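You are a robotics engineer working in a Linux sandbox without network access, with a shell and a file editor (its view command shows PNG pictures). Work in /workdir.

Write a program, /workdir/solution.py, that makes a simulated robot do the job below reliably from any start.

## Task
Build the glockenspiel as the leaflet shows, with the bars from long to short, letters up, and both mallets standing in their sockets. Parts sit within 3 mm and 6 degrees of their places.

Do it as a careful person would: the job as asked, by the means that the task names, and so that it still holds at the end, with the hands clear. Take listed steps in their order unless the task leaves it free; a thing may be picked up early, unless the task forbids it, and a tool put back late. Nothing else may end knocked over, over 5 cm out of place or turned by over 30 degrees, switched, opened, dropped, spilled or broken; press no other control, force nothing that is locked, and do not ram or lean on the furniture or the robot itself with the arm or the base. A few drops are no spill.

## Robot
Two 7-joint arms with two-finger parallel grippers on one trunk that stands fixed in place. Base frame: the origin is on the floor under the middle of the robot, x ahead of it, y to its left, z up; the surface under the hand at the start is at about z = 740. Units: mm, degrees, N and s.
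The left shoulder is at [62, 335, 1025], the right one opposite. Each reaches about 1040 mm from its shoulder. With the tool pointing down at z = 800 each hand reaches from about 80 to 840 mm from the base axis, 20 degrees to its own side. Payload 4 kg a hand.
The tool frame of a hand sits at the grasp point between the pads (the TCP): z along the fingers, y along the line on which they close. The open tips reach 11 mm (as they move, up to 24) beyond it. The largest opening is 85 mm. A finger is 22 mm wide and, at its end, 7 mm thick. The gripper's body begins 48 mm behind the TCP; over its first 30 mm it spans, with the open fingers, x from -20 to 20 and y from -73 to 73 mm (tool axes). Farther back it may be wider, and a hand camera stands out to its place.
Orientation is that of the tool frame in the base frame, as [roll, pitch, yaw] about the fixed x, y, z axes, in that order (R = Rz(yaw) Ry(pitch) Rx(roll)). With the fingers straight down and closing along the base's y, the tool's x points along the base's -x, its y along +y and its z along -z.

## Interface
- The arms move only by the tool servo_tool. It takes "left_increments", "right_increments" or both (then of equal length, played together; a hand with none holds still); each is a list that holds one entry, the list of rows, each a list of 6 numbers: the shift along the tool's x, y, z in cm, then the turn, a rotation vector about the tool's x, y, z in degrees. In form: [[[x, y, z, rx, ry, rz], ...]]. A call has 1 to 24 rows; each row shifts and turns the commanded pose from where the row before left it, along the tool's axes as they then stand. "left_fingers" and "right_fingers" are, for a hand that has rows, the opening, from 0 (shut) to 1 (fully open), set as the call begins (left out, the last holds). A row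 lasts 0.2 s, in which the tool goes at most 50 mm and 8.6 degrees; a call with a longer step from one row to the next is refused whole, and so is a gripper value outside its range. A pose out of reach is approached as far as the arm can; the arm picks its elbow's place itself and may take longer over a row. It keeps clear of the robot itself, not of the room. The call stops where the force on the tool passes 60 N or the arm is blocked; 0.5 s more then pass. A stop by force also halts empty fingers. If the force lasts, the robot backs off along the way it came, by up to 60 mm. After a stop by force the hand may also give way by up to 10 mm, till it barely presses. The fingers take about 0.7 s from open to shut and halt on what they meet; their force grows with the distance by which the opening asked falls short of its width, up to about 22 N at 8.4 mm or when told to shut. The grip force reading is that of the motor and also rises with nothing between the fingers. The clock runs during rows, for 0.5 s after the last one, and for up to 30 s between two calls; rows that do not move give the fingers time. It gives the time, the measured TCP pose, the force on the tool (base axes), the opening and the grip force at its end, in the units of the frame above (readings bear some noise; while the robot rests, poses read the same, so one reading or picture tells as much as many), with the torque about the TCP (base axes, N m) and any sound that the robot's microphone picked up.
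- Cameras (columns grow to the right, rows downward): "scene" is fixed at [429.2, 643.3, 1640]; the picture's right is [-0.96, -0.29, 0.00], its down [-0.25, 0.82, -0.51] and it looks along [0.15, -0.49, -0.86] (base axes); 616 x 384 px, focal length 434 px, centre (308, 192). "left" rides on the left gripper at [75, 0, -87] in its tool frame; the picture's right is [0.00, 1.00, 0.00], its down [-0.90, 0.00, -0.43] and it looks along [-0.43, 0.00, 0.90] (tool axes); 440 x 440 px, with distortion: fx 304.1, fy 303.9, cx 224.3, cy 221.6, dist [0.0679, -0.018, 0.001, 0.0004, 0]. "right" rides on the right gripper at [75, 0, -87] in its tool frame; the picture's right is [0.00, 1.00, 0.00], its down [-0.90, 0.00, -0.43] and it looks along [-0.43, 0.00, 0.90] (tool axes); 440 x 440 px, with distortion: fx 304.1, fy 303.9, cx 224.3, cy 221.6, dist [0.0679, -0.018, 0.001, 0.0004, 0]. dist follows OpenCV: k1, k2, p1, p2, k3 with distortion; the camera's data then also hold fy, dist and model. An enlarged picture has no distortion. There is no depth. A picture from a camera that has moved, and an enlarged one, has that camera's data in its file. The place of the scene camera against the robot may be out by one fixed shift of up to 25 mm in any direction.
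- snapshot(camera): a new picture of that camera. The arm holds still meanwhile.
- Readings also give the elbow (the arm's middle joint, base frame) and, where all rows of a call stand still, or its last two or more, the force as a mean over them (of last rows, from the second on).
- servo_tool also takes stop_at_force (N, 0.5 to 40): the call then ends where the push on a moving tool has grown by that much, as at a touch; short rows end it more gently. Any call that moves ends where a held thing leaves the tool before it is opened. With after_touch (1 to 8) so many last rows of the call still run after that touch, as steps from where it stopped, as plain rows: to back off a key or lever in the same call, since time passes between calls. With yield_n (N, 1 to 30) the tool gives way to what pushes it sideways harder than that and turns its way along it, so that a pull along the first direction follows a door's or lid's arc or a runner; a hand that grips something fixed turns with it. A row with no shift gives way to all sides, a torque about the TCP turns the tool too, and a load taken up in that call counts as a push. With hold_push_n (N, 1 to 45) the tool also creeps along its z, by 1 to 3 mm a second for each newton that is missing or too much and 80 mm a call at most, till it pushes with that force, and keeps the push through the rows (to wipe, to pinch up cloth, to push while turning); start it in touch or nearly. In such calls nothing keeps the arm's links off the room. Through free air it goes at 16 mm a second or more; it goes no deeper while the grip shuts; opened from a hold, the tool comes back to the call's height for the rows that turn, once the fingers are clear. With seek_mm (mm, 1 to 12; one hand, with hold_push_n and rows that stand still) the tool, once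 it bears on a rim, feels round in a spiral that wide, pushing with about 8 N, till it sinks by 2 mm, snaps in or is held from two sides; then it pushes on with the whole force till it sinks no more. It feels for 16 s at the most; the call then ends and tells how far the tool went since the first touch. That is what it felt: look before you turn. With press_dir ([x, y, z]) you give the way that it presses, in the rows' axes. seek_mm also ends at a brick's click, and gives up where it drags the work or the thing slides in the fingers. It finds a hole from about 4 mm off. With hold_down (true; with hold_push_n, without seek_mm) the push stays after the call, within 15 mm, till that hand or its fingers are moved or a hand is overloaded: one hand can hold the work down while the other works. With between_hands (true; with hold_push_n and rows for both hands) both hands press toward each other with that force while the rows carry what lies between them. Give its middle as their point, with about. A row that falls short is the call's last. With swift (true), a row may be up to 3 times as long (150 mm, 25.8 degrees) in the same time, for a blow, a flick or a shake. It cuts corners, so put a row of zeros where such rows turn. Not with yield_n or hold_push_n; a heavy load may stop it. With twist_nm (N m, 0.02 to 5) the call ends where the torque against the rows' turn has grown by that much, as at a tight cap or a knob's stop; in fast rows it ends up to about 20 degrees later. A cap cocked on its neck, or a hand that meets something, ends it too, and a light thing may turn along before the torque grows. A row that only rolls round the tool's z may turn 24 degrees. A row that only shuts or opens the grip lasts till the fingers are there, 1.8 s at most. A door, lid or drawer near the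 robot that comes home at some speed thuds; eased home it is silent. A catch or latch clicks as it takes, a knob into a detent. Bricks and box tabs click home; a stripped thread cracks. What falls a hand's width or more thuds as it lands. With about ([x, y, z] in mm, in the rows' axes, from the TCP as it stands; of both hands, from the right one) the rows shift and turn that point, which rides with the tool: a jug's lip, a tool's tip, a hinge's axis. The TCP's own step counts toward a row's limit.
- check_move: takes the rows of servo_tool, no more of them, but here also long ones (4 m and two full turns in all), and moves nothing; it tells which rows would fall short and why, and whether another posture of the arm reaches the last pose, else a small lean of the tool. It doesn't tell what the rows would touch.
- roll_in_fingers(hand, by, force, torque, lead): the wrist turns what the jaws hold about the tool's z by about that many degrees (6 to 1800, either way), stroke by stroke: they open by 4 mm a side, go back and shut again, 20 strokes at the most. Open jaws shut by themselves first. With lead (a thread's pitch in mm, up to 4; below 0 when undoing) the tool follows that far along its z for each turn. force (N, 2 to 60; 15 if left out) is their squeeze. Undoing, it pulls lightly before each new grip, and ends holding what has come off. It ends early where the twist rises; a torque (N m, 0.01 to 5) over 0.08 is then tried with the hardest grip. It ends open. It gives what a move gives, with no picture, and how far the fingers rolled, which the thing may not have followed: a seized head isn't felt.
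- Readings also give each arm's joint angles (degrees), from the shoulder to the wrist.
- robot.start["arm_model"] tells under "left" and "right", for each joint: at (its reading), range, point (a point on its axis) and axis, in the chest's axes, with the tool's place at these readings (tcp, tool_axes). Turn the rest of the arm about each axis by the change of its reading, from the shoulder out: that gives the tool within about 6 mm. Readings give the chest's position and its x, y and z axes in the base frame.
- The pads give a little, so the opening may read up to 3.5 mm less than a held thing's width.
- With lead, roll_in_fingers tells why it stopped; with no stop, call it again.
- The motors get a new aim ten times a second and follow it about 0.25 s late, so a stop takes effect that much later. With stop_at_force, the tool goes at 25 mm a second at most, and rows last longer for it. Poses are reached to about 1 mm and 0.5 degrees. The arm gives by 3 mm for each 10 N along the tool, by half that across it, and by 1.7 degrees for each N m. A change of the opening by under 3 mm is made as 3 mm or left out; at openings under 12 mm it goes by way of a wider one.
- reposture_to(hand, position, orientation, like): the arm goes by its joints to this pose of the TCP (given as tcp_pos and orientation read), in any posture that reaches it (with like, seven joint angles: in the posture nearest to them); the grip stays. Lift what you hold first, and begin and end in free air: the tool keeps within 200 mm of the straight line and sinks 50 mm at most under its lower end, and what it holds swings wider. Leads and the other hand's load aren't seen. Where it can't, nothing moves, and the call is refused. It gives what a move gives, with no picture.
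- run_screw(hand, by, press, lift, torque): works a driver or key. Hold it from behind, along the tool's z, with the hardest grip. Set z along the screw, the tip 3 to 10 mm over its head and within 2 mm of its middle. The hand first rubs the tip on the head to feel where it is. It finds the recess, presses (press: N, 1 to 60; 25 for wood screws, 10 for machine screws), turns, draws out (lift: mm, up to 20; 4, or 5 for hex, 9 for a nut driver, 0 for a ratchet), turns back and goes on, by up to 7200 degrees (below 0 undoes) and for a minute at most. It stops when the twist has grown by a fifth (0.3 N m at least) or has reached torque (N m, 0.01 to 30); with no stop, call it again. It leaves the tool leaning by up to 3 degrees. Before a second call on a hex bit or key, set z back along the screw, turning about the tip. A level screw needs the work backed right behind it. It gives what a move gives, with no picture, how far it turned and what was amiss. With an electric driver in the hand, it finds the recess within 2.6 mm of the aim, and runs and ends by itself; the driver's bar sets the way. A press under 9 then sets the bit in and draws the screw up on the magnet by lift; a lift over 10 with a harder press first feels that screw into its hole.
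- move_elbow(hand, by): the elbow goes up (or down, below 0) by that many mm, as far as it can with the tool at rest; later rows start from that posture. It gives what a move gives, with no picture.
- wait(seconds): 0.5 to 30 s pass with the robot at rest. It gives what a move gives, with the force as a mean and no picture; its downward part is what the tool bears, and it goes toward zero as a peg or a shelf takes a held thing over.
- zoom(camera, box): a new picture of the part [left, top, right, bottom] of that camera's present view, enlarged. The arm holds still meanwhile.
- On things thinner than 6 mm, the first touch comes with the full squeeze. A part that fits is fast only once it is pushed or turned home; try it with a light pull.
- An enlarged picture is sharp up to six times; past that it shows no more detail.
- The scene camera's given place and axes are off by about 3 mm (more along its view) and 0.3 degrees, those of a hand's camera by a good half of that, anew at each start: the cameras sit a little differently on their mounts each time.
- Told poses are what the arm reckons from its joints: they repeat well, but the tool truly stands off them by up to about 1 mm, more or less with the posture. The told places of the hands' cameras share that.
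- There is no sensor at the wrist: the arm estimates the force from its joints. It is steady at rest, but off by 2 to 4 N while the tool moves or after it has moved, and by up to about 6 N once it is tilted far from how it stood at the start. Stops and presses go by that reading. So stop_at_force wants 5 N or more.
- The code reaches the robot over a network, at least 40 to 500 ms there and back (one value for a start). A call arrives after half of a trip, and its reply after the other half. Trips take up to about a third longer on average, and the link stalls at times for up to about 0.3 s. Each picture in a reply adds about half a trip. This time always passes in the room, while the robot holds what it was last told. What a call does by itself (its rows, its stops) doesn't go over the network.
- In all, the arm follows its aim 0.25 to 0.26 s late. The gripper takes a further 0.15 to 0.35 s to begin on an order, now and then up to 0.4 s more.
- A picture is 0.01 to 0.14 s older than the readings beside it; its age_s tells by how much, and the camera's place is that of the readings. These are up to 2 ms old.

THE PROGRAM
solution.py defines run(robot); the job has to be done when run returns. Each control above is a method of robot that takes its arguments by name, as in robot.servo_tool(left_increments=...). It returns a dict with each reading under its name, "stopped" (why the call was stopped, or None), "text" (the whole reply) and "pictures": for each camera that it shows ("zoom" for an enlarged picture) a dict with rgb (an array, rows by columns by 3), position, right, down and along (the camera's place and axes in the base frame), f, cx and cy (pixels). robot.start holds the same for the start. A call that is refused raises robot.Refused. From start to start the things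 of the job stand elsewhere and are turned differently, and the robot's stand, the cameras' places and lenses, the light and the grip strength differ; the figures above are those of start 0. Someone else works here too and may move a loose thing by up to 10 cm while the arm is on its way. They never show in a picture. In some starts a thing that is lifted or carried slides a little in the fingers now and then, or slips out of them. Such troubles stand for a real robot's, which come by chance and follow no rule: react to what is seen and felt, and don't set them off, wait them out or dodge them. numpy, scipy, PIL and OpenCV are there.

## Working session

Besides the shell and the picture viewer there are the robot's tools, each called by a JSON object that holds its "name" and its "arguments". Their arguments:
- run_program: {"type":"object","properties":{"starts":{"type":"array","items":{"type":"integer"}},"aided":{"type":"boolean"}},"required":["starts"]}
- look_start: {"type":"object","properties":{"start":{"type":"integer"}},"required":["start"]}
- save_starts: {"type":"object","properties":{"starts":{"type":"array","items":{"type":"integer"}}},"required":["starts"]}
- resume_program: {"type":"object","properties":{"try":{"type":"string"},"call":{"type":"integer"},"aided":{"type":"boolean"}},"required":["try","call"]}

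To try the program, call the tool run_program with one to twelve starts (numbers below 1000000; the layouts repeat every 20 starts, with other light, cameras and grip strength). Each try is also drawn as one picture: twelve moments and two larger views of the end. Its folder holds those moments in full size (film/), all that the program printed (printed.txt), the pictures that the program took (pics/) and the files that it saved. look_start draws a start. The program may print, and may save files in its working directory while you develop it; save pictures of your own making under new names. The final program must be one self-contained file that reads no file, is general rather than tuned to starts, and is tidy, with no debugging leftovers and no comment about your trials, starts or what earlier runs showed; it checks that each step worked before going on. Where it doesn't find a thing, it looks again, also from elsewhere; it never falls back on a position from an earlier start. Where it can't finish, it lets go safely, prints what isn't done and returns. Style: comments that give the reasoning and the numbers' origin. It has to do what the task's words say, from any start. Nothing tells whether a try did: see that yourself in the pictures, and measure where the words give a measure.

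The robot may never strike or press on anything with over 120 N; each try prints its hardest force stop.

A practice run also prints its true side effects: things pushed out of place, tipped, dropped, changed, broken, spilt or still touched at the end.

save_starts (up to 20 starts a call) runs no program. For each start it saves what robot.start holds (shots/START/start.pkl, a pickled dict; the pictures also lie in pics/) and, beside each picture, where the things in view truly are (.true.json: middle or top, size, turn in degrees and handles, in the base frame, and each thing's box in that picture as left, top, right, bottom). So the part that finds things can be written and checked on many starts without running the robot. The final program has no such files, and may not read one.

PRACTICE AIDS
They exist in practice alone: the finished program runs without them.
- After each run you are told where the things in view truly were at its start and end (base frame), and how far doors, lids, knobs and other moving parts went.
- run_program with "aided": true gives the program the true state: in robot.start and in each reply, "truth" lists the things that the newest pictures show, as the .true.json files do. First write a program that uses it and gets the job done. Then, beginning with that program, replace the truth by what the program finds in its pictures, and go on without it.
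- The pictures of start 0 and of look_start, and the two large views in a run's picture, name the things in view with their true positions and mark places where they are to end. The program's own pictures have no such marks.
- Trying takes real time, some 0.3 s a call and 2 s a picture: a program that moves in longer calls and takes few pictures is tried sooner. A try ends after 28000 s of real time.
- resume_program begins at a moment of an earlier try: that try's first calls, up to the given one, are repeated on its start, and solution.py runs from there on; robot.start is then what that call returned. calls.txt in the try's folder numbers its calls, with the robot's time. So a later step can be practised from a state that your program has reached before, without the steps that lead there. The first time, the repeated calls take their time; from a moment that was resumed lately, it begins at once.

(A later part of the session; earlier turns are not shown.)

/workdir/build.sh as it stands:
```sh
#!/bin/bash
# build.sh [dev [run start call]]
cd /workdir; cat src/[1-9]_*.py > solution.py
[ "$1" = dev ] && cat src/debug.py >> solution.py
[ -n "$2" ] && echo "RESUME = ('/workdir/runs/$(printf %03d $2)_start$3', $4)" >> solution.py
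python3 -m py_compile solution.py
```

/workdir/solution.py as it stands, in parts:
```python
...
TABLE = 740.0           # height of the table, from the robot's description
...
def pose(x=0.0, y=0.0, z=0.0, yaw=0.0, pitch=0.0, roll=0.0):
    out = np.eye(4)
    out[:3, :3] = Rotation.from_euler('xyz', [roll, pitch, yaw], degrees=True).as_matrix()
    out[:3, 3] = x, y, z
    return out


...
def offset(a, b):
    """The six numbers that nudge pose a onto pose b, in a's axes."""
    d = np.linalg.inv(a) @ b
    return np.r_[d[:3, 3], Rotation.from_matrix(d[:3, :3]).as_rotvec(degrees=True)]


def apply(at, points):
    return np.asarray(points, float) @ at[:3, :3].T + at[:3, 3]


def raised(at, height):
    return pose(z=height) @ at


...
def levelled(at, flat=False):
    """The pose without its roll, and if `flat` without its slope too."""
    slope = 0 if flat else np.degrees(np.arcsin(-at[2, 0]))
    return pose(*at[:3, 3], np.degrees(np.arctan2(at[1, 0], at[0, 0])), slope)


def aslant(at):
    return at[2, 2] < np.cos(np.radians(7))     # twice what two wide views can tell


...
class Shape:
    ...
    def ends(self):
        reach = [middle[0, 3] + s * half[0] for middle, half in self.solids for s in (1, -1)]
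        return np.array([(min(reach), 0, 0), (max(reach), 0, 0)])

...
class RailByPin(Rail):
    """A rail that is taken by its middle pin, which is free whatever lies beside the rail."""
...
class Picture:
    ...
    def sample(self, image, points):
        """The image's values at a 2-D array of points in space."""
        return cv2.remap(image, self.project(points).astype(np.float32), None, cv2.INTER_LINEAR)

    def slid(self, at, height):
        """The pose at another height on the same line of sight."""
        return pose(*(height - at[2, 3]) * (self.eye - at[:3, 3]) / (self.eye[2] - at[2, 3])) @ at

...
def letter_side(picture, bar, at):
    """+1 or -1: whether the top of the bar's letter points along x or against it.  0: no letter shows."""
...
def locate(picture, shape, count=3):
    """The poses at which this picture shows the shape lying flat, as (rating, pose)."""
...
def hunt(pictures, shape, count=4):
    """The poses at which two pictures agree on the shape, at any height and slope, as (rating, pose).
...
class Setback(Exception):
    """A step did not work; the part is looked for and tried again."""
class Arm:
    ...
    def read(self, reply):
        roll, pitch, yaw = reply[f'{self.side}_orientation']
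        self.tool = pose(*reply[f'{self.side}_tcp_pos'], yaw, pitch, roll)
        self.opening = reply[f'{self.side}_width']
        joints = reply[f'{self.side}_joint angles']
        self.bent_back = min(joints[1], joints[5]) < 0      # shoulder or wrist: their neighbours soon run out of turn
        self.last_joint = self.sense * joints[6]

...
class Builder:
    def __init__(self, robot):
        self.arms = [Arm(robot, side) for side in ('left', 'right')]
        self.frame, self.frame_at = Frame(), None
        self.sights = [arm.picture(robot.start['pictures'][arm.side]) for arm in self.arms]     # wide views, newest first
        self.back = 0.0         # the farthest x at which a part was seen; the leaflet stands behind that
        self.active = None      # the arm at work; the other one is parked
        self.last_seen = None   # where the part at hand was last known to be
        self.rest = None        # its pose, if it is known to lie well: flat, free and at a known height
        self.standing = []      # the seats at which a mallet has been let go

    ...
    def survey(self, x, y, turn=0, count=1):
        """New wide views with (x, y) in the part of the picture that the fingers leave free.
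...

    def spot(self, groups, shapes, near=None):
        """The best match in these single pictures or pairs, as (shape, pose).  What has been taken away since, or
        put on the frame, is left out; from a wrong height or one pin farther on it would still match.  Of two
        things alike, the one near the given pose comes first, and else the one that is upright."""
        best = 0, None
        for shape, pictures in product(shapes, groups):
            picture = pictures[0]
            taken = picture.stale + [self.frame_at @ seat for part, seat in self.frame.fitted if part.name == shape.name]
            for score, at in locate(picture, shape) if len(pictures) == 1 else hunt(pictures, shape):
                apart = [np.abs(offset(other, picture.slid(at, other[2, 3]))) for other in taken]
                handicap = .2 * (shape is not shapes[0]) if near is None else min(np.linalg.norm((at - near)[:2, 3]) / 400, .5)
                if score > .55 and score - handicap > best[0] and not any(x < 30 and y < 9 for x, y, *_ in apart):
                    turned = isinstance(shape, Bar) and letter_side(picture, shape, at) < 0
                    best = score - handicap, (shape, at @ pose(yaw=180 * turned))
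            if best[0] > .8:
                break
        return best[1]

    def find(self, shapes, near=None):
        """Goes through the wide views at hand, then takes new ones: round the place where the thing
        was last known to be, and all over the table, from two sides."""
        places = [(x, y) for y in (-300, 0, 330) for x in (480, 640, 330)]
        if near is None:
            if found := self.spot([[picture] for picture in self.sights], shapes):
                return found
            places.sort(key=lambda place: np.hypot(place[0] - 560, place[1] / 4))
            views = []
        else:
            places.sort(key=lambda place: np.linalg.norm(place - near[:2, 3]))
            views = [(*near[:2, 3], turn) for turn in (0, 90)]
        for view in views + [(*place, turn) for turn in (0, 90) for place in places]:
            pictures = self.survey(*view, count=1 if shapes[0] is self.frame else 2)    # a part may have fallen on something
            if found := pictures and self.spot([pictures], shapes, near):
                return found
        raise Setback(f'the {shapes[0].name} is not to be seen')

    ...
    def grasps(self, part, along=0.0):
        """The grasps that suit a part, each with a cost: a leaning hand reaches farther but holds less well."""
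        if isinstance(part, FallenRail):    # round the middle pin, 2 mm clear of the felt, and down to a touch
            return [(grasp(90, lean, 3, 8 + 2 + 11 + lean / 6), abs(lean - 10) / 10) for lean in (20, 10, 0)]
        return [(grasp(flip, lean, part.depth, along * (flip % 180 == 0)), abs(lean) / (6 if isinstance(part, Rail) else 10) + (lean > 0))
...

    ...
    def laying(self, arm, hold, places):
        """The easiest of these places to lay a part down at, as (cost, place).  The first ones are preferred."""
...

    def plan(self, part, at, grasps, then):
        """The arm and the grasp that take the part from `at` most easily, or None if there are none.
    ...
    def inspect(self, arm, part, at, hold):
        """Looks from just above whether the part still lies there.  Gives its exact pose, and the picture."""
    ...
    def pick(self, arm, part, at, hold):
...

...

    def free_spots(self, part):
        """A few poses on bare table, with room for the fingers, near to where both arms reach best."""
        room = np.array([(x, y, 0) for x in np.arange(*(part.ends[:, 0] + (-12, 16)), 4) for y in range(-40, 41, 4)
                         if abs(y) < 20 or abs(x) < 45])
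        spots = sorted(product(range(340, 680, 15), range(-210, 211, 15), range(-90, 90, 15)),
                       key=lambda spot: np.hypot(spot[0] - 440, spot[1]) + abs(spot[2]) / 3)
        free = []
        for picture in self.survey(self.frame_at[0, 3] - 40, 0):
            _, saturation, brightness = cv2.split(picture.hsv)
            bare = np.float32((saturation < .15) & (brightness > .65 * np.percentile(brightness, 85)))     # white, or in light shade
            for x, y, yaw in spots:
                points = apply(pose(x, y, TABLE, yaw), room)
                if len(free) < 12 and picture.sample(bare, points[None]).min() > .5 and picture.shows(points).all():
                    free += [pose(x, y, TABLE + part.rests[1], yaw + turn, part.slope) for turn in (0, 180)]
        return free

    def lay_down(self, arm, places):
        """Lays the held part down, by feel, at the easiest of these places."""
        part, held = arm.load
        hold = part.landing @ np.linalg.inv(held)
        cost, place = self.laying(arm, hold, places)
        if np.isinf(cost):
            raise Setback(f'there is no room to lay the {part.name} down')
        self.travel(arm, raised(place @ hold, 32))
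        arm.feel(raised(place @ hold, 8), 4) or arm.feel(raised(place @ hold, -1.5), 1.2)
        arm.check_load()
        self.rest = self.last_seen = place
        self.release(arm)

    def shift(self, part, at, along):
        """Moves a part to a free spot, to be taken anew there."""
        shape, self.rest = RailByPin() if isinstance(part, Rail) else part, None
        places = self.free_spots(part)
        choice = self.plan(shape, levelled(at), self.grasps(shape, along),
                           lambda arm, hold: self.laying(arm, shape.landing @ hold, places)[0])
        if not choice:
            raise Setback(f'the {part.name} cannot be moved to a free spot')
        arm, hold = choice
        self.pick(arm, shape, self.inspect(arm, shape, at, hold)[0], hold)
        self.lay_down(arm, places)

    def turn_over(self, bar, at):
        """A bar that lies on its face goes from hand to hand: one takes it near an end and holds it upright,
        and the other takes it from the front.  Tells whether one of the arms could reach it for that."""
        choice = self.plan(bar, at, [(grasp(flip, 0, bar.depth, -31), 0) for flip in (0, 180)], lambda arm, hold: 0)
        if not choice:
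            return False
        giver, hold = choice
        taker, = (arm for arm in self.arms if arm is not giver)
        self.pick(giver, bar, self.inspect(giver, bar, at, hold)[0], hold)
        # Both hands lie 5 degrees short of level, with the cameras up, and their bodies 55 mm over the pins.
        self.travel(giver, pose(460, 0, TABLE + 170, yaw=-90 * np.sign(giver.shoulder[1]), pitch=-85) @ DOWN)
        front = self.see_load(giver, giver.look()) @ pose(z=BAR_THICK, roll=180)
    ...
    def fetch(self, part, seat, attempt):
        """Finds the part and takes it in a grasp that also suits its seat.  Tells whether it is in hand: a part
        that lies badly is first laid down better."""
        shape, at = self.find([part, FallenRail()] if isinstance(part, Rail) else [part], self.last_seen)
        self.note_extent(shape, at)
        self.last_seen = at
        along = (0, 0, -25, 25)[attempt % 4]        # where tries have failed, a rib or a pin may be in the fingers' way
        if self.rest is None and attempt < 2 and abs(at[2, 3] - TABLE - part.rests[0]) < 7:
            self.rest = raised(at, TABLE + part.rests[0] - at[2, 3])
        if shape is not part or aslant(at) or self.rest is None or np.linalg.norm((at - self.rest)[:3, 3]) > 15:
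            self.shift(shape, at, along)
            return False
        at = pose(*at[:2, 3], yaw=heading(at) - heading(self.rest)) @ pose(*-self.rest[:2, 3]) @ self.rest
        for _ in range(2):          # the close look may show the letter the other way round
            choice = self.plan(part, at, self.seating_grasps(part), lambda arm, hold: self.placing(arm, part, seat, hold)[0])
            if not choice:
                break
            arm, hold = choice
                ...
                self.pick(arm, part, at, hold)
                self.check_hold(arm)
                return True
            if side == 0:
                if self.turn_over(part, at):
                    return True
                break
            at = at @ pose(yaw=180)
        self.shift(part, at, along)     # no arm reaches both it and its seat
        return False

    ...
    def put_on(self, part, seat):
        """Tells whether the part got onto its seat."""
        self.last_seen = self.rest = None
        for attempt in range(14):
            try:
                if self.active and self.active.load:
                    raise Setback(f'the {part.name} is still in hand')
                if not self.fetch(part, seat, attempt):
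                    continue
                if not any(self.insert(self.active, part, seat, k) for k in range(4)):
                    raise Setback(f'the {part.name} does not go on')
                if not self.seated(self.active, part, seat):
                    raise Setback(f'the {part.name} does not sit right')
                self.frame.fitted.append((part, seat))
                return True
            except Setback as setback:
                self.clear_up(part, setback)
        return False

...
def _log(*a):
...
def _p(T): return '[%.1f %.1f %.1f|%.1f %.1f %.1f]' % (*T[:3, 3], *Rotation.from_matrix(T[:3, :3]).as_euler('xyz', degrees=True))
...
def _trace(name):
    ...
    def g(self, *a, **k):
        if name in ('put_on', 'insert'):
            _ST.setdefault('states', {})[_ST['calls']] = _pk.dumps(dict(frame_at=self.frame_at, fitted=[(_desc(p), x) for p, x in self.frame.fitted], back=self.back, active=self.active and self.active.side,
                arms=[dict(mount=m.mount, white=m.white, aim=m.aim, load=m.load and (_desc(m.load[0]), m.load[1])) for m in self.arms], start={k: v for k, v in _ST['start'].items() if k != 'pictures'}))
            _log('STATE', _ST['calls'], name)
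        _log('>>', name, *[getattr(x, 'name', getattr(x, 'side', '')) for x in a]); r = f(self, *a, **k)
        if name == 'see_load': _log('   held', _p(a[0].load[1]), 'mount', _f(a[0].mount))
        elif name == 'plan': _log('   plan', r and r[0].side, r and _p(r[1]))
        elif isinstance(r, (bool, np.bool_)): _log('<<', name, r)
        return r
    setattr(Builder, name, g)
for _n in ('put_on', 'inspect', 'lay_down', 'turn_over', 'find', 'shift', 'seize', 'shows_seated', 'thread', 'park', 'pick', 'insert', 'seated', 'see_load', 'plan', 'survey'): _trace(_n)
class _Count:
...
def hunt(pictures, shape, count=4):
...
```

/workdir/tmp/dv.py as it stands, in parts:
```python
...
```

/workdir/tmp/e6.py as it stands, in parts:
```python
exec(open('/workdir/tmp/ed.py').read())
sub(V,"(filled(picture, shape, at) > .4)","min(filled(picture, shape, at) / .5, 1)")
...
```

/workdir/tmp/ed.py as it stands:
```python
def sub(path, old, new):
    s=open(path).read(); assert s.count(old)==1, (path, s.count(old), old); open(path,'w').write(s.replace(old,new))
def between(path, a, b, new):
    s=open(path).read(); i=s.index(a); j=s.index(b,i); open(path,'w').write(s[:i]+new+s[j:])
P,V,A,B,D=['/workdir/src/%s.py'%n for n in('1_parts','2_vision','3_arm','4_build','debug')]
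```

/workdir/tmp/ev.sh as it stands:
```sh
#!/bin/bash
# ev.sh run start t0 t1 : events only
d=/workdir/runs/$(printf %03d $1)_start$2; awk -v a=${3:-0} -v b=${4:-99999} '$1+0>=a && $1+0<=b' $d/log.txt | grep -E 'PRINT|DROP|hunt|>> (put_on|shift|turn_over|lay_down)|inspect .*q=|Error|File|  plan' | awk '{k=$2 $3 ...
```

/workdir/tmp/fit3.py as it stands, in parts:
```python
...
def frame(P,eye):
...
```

```bash
cd /workdir; tmp/ev.sh 17 14 | head -30; tmp/ev.sh 17 1 | head -16; grep look runs/017_start1/log.txt | sed -n '7,12p'; grep look runs/017_start14/log.txt | sed -n '14,24p'; python3 tmp/ov.py 17/1 .75 4 4 6 9 10; cp tmp/a.png tmp/a1.png;  python3 tmp/ov.py 17/14 .75 4 16 17 18 19; python3 -c "
import cv2,numpy as np
cv2.imwrite('tmp/a.png',np.vstack([cv2.imread('tmp/a1.png'),cv2.imread('tmp/a.png')]))"
```

```text
 9 >> put_on pin rail 
 9 >> shift fallen pin rail 
 34 plan right [0.0 25.1 22.6|180.0 10.0 90.0]
 41 fit 2 inspect fallen pin rail q=0.97 [631.2 -219.7 742.7|-1.7 -0.1 2.9]
 50 >> lay_down right 
 66 hunt [3, 4] pin rail 0.95 [564.0 77.1 740.0|0.0 0.0 15.4] 0.34 [703.6 115.9 739.7|0.0 0.0 15.6] 0.95 [564.0 77.2 740.1|0.0 0.0 15.4]
 66 plan left [0.0 0.0 26.1|180.0 0.0 0.0]
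 77 fit 5 inspect pin rail q=0.92 [561.6 78.1 737.9|0.0 0.0 15.2]
 89 DROP 11 25 [571.1 30.3 856.5|0.1 -0.4 -78.4]
 92 PRINT the pin rail slipped out of the fingers
 102 hunt [8, 9] pin rail
 102 hunt [8, 9] fallen pin rail 0.77 [576.0 35.4 766.8|0.0 0.0 -80.4]
 102 >> shift fallen pin rail 
 116 plan None None
 116 PRINT the fallen pin rail cannot be
 123 hunt [12, 13] pin rail
 123 hunt [12, 13] fallen pin rail 0.75 [576.2 35.2 766.9|0.0 0.0 -80.4]
 123 >> shift fallen pin rail 
 138 plan None None
 138 PRINT the fallen pin rail cannot be
 145 hunt [16, 17] pin rail
 145 hunt [16, 17] fallen pin rail 0.76 [576.3 35.2 766.2|0.0 0.0 -80.4]
 145 >> shift fallen pin rail 
 161 plan None None
 161 PRINT the fallen pin rail cannot be
 167 hunt [20, 21] pin rail
 167 hunt [20, 21] fallen pin rail 0.75 [576.1 35.4 766.9|0.0 0.0 -80.4]
 167 >> shift fallen pin rail 
 182 plan None None
 182 PRINT the fallen pin rail cannot be
 9 >> put_on pin rail 
 9 plan right [0.0 0.0 26.1|180.0 0.0 0.0]
 25 fit 1 inspect pin rail q=0.91 [554.4 -368.1 753.2|0.0 0.0 -0.2]
 35 DROP 3 29 [559.4 -329.1 836.9|0.2 -0.3 -4.1]
 37 PRINT the pin rail slipped out of the fingers
 48 hunt [4, 5] pin rail 0.94 [555.0 -318.7 753.9|0.0 0.0 -0.1] 0.46 [700.7 -318.5 750.1|0.0 0.0 0.1] 0.94 [555.2 -318.7 755.4|0.0 0.0 -0.0]
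 48 plan right [0.0 0.0 26.1|180.0 0.0 0.0]
 55 fit 6 inspect pin rail q=0.92 [554.4 -318.5 753.7|0.0 0.0 -0.2]
 60 PRINT something is in the way of the fingers at the pin rail
 68 hunt [8, 9] pin rail 0.93 [554.4 -318.8 753.5|0.0 0.0 -0.1] 0.45 [700.3 -318.9 750.6|0.0 0.0 0.2] 0.94 [554.5 -318.8 754.1|0.0 0.0 -0.1]
 68 >> shift pin rail 
 75 plan None None
 75 PRINT the pin rail cannot be
 83 hunt [12, 13] pin rail 0.91 [554.5 -318.7 754.0|0.0 0.0 -0.1] 0.91 [554.4 -318.7 753.7|0.0 0.0 -0.1] 0.51 [676.6 -318.8 752.0|0.0 0.0 -0.1]
 83 >> shift pin rail 
 90 plan None None
   62 look 7 right [545.7 -78.1 1044.8|180.0 0.1 -0.1] 84.8
   66 look 8 right [555.0 -319.2 1044.7|-179.9 0.1 -0.1] 84.8
   68 look 9 right [555.4 -419.6 1045.2|-179.9 0.1 -0.1] 84.8
   75 look 10 right [505.6 0.5 1045.1|180.0 0.1 -0.1] 84.8
   77 look 11 right [546.2 -77.9 1045.3|-179.9 0.1 -0.1] 84.8
   81 look 12 right [554.2 -318.8 1045.9|180.0 0.1 -0.1] 84.8
  138 look 14 left [511.4 -0.0 1035.9|179.9 -15.1 0.0] 85.2
  140 look 15 left [551.5 -9.0 1035.4|179.9 -15.0 0.1] 85.2
  143 look 16 left [575.3 35.4 1046.3|180.0 0.0 -0.1] 85.2
  145 look 17 left [575.5 134.9 1046.0|179.9 -0.1 -0.1] 85.2
  161 look 18 left [511.3 -0.5 1035.4|-179.8 -14.9 -0.3] 85.2
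  163 look 19 left [551.6 -8.5 1035.1|-179.8 -14.8 -0.2] 85.2
  166 look 20 left [576.2 35.4 1046.3|179.9 -0.4 0.1] 85.2
  167 look 21 left [576.0 135.1 1045.6|179.8 0.1 0.1] 85.2
  182 look 22 left [511.6 -0.6 1035.6|179.9 -15.1 0.0] 85.2
  184 look 23 left [551.1 -8.8 1035.3|179.9 -15.0 0.0] 85.2
  186 look 24 left [576.0 35.4 1045.3|180.0 0.2 -0.2] 85.2
```

View /workdir/tmp/a.png

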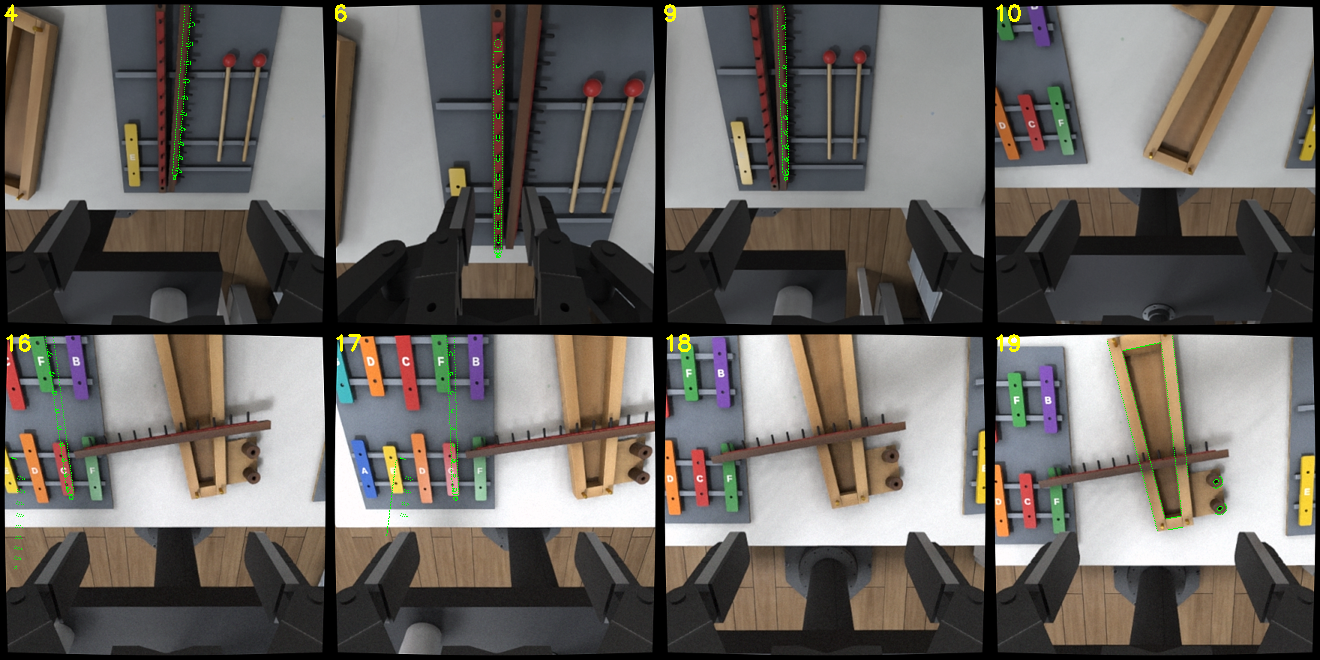

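```bash
cd /workdir && cat > tmp/e7.py <<'EOF'
exec(open('/workdir/tmp/ed.py').read())
sub(B,"        self.rest = None        # its pose","        self.home = None        # the place on the ribs where it lay at first\n        self.rest = None        # its pose")
between(B,"    def spot(","    def find(",'''    def spot(self, groups, shapes, near=None):
        """The best match in these single pictures or pairs, as (shape, pose).  What has been taken away since, or
        put on the frame, is left out; from a wrong height or one pin farther on it would still match."""
        best = 0, None
        for pictures in groups:
            picture = pictures[0]
            for shape in shapes:
                taken = picture.stale + [self.frame_at @ seat for part, seat in self.frame.fitted if part.name == shape.name]
                for score, at in locate(picture, shape) if len(pictures) == 1 else hunt(pictures, shape):
                    apart = [np.abs(offset(other, picture.slid(at, other[2, 3]))) for other in taken]
                    if score < .55 or any(x < 30 and y < 9 for x, y, *_ in apart):
                        continue
                    # Of two things alike, the upright one comes first; but after a mishap, the one that it befell.
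                    fallen = isinstance(shape, FallenRail)
                    score += -.4 * fallen if near is None else .3 * fallen - min(np.linalg.norm((at - near)[:2, 3]) / 400, .5)
                    if score > best[0]:
                        turned = isinstance(shape, Bar) and letter_side(picture, shape, at) < 0
                        best = score, (shape, at @ pose(yaw=180 * turned))
            if best[0] > .8:
                break
        return best[1]

''')
between(B,"    def free_spots(","    def lay_down(",'''    def free_spots(self, part):
        """A few poses on bare table, with room for the fingers, near to where both arms reach best."""
        room = np.array([(x, y, 0) for x in np.arange(*(part.ends[:, 0] + (-10, 14)), 4) for y in range(-40, 41, 4)
                         if abs(y) < 18 or abs(x) < 45])
        views = []
        for picture in self.survey(self.frame_at[0, 3] - 40, 0) + self.survey(self.frame_at[0, 3] + 80, 0):
            _, saturation, brightness = cv2.split(picture.hsv)
            white = (saturation < .15) & (brightness > .65 * np.percentile(brightness, 85))     # light shade passes too
            views.append((picture, np.float32(white)))
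        free = []
        for x, y, yaw in sorted(product(range(340, 700, 15), range(-210, 211, 15), range(-90, 90, 15)),
                                key=lambda spot: np.hypot(spot[0] - 440, spot[1]) + abs(spot[2]) / 3):
            points = apply(pose(x, y, TABLE, yaw), room)
            bare = sum(picture.sample(white, points[None]) for picture, white in views)
            if np.min(bare) > .5 and points[:, 0].max() < self.back:        # the leaflet is white too
                free += [pose(x, y, TABLE + part.rests[1], yaw + turn, part.slope) for turn in (0, 180)]
            if len(free) >= 16:
                break
        return free

''')
between(B,"    def shift(","    def turn_over(",'''    def shift(self, part, at, along):
        """Moves a part to where it can be taken well: home to the ribs, which give the fingers a deep hold,
        or else to a free spot.  Home gets one try only, in case something else has come to lie there."""
        shape = RailByPin() if isinstance(part, Rail) else part
        home, self.home, self.rest = self.home, None, None

        def plan_for(places):
            return self.plan(shape, levelled(at), self.grasps(shape, along),
                             lambda arm, hold: self.laying(arm, shape.landing @ hold, places)[0])

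        places = [] if home is None else [home, home @ pose(yaw=180)]
        choice = plan_for(places) or plan_for(places := self.free_spots(part))
        if not choice:
            raise Setback(f'the {part.name} cannot be moved to a free spot')
        arm, hold = choice
        try:
            self.pick(arm, shape, self.inspect(arm, shape, at, hold)[0], hold)
        except Setback:
            self.home = home
            raise
        self.lay_down(arm, places)

''')
between(B,"        if self.rest is None and attempt < 2","        if shape is not part or aslant(at) or self.rest is None",'''        if self.rest is None and attempt < 2 and shape is part and abs(at[2, 3] - TABLE - part.rests[0]) < 7:
            self.rest = raised(levelled(at, flat=True), TABLE + part.rests[0] - at[2, 3])
            if attempt == 0:
                self.home = self.rest
''')
sub(B,"        self.shift(part, at, along)     # no arm reaches both it and its seat\n","        self.home = None            # no arm reaches both the part and its seat\n        self.shift(part, at, along)\n")
sub(B,"        self.last_seen = self.rest = None\n","        self.last_seen = self.rest = None\n        if not isinstance(part, Rail):      # a fallen rail can be stood up where the other one lay\n            self.home = None\n")
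sub(D,"'shift', 'seize', ","'shift', 'seize', 'free_spots', ")
sub(D,"        elif name == 'plan':","        elif name == 'free_spots': _log('   plan spots', len(r), r and _p(r[0]))\n        elif name == 'plan':")
EOF
python3 tmp/e7.py;  ./build.sh dev && echo "DROPS = range(15)" >> solution.py
```

```text
(no output)
```

{"name": "run_program", "arguments": {"starts": [14,1]}}

```text
start 14: the program ran to its end; ended at 2067 s after 1088 calls; force stops 0; side effects: none; picture: runs/018_start14/film.png
truly, at the start (base frame, mm): glockenspiel frame middle [633.0, -32.0, 763.0], turned -169.0 degrees; pin rail middle [629.0, -211.0, 747.0], turned 3.0 degrees; pin rail middle [629.0, -360.0, 768.0], turned 4.0 degrees; long red chime bar middle [687.0, 265.0, 756.0], turned -90.0 degrees; long orange chime bar middle [523.0, 265.0, 756.0], turned -90.0 degrees; long yellow chime bar middle [540.0, -263.0, 756.0], turned -86.0 degrees; long green chime bar middle [523.0, 165.0, 756.0], turned -90.0 degrees; teal chime bar middle [687.0, 365.0, 756.0], turned -90.0 degrees; blue chime bar middle [523.0, 365.0, 756.0], turned -90.0 degrees; purple chime bar middle [687.0, 165.0, 756.0], turned -90.0 degrees; short red chime bar middle [523.0, 215.0, 756.0], turned -90.0 degrees; short orange chime bar middle [687.0, 315.0, 756.0], turned -90.0 degrees; short yellow chime bar middle [523.0, 315.0, 756.0], turned -90.0 degrees; short green chime bar middle [687.0, 215.0, 756.0], turned -90.0 degrees; wooden mallet middle [630.0, -412.0, 757.0], turned -86.0 degrees; wooden mallet middle [633.0, -457.0, 757.0], turned -86.0 degrees
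truly, at the end (base frame, mm): glockenspiel frame middle [632.0, -34.0, 763.0], turned -169.0 degrees; pin rail middle [634.0, -40.0, 784.0], turned -172.0 degrees; pin rail middle [622.0, 17.0, 784.0], turned 14.0 degrees; long red chime bar middle [748.0, 11.0, 786.0], turned -170.0 degrees; long orange chime bar middle [725.0, 38.0, 794.0], turned 98.0 degrees; long yellow chime bar middle [540.0, -263.0, 756.0], turned -86.0 degrees; long green chime bar middle [523.0, 165.0, 756.0], turned -90.0 degrees; teal chime bar middle [687.0, 365.0, 756.0], turned -90.0 degrees; blue chime bar middle [523.0, 365.0, 756.0], turned -90.0 degrees; purple chime bar middle [687.0, 165.0, 756.0], turned -90.0 degrees; short red chime bar middle [523.0, 215.0, 756.0], turned -90.0 degrees; short orange chime bar middle [687.0, 315.0, 756.0], turned -90.0 degrees; short yellow chime bar middle [523.0, 315.0, 756.0], turned -90.0 degrees; short green chime bar middle [687.0, 215.0, 756.0], turned -90.0 degrees; wooden mallet middle [630.0, -412.0, 757.0], turned -86.0 degrees; wooden mallet middle [633.0, -457.0, 757.0], turned -86.0 degrees
the pin rail slipped out of the fingers
the pin rail slipped out of the fingers
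the fallen pin rail slipped out of the fingers
the 130 mm red bar slipped out of the fingers
the 125 mm orange bar slipped out of the fingers
the 125 mm orange bar is not to be seen
the 125 mm orange bar is not to be seen
the 125 mm orange bar is not to be seen
the 125 mm orange bar is not to be seen
the 125 mm orange bar is not to be seen
the fingers missed the 125 mm orange bar
the 125 mm orange bar is not to be seen
the left arm fell short of a pose: out of reach
the left arm fell short of a pose: out of reach
the left arm fell short of a pose: out of reach
the left arm fell short of a pose: out of reach
the left arm fell short of a pose: out of reach
the left arm fell short of a pose: out of reach
Not put on: 125 mm orange bar, 120 mm yellow bar, 115 mm green bar, 110 mm teal bar, 105 mm blue bar, 100 mm purple bar, 95 mm red bar, 90 mm orange bar, 85 mm yellow bar, 80 mm green bar, mallet, mallet

start 1: the program ran to its end; ended at 2945 s after 699 calls; force stops 0; side effects: none; picture: runs/018_start1/film.png
truly, at the start (base frame, mm): glockenspiel frame middle [556.0, -57.0, 763.0], turned -24.0 degrees; pin rail middle [555.0, -318.0, 768.0], turned 0.0 degrees; pin rail middle [555.0, -368.0, 768.0], turned 0.0 degrees; long red chime bar middle [642.0, 269.0, 756.0], turned -88.0 degrees; long orange chime bar middle [478.0, 263.0, 756.0], turned -88.0 degrees; long yellow chime bar middle [473.0, -265.0, 756.0], turned -90.0 degrees; long green chime bar middle [482.0, 163.0, 756.0], turned -88.0 degrees; teal chime bar middle [637.0, 369.0, 756.0], turned -88.0 degrees; blue chime bar middle [474.0, 362.0, 756.0], turned -88.0 degrees; purple chime bar middle [646.0, 169.0, 756.0], turned -88.0 degrees; short red chime bar middle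 [480.0, 213.0, 756.0], turned -88.0 degrees; short orange chime bar middle [639.0, 319.0, 756.0], turned -88.0 degrees; short yellow chime bar middle [476.0, 313.0, 756.0], turned -88.0 degrees; short green chime bar middle [644.0, 219.0, 756.0], turned -88.0 degrees; wooden mallet middle [552.0, -420.0, 757.0], turned -90.0 degrees; wooden mallet middle [552.0, -465.0, 757.0], turned -90.0 degrees
truly, at the end (base frame, mm): glockenspiel frame middle [555.0, -56.0, 763.0], turned -23.0 degrees; pin rail middle [506.0, -164.0, 754.0], turned -15.0 degrees; pin rail middle [589.0, -109.0, 774.0], turned -24.0 degrees; long red chime bar middle [642.0, 269.0, 756.0], turned -88.0 degrees; long orange chime bar middle [478.0, 263.0, 756.0], turned -88.0 degrees; long yellow chime bar middle [473.0, -265.0, 756.0], turned -90.0 degrees; long green chime bar middle [482.0, 163.0, 756.0], turned -88.0 degrees; teal chime bar middle [637.0, 369.0, 756.0], turned -88.0 degrees; purple chime bar middle [646.0, 169.0, 756.0], turned -88.0 degrees; short red chime bar middle [480.0, 213.0, 756.0], turned -88.0 degrees; short green chime bar middle [644.0, 219.0, 756.0], turned -88.0 degrees; wooden mallet middle [552.0, -420.0, 757.0], turned -90.0 degrees; wooden mallet middle [552.0, -465.0, 757.0], turned -90.0 degrees; rail and mallet board middle [555.0, -365.0, 748.0], turned -90.0 degrees; closet door middle [427.0, -766.0, 1056.0], slid to 880.0 (shut 0.0, open 880.0); chime bar board middle [560.0, 266.0, 747.0], turned -88.0 degrees
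truly, parts that move: closet door slides from 0 (shut) to 880 (open) mm: 880 at the start, 880 to 880 on the way, 880 at the end
the pin rail slipped out of the fingers
the fallen pin rail no longer lies where it was seen
the pin rail slipped out of the fingers
the pin rail is not to be seen
the pin rail is not to be seen
the pin rail is not to be seen
the pin rail is not to be seen
the left arm fell short of a pose: out of reach
the left arm fell short of a pose: out of reach
the left arm fell short of a pose: out of reach
the left arm fell short of a pose: out of reach
the frame is not to be seen
Not put on: pin rail, 130 mm red bar, 125 mm orange bar, 120 mm yellow bar, 115 mm green bar, 110 mm teal bar, 105 mm blue bar, 100 mm purple bar, 95 mm red bar, 90 mm orange bar, 85 mm yellow bar, 80 mm green bar, mallet, mallet
```

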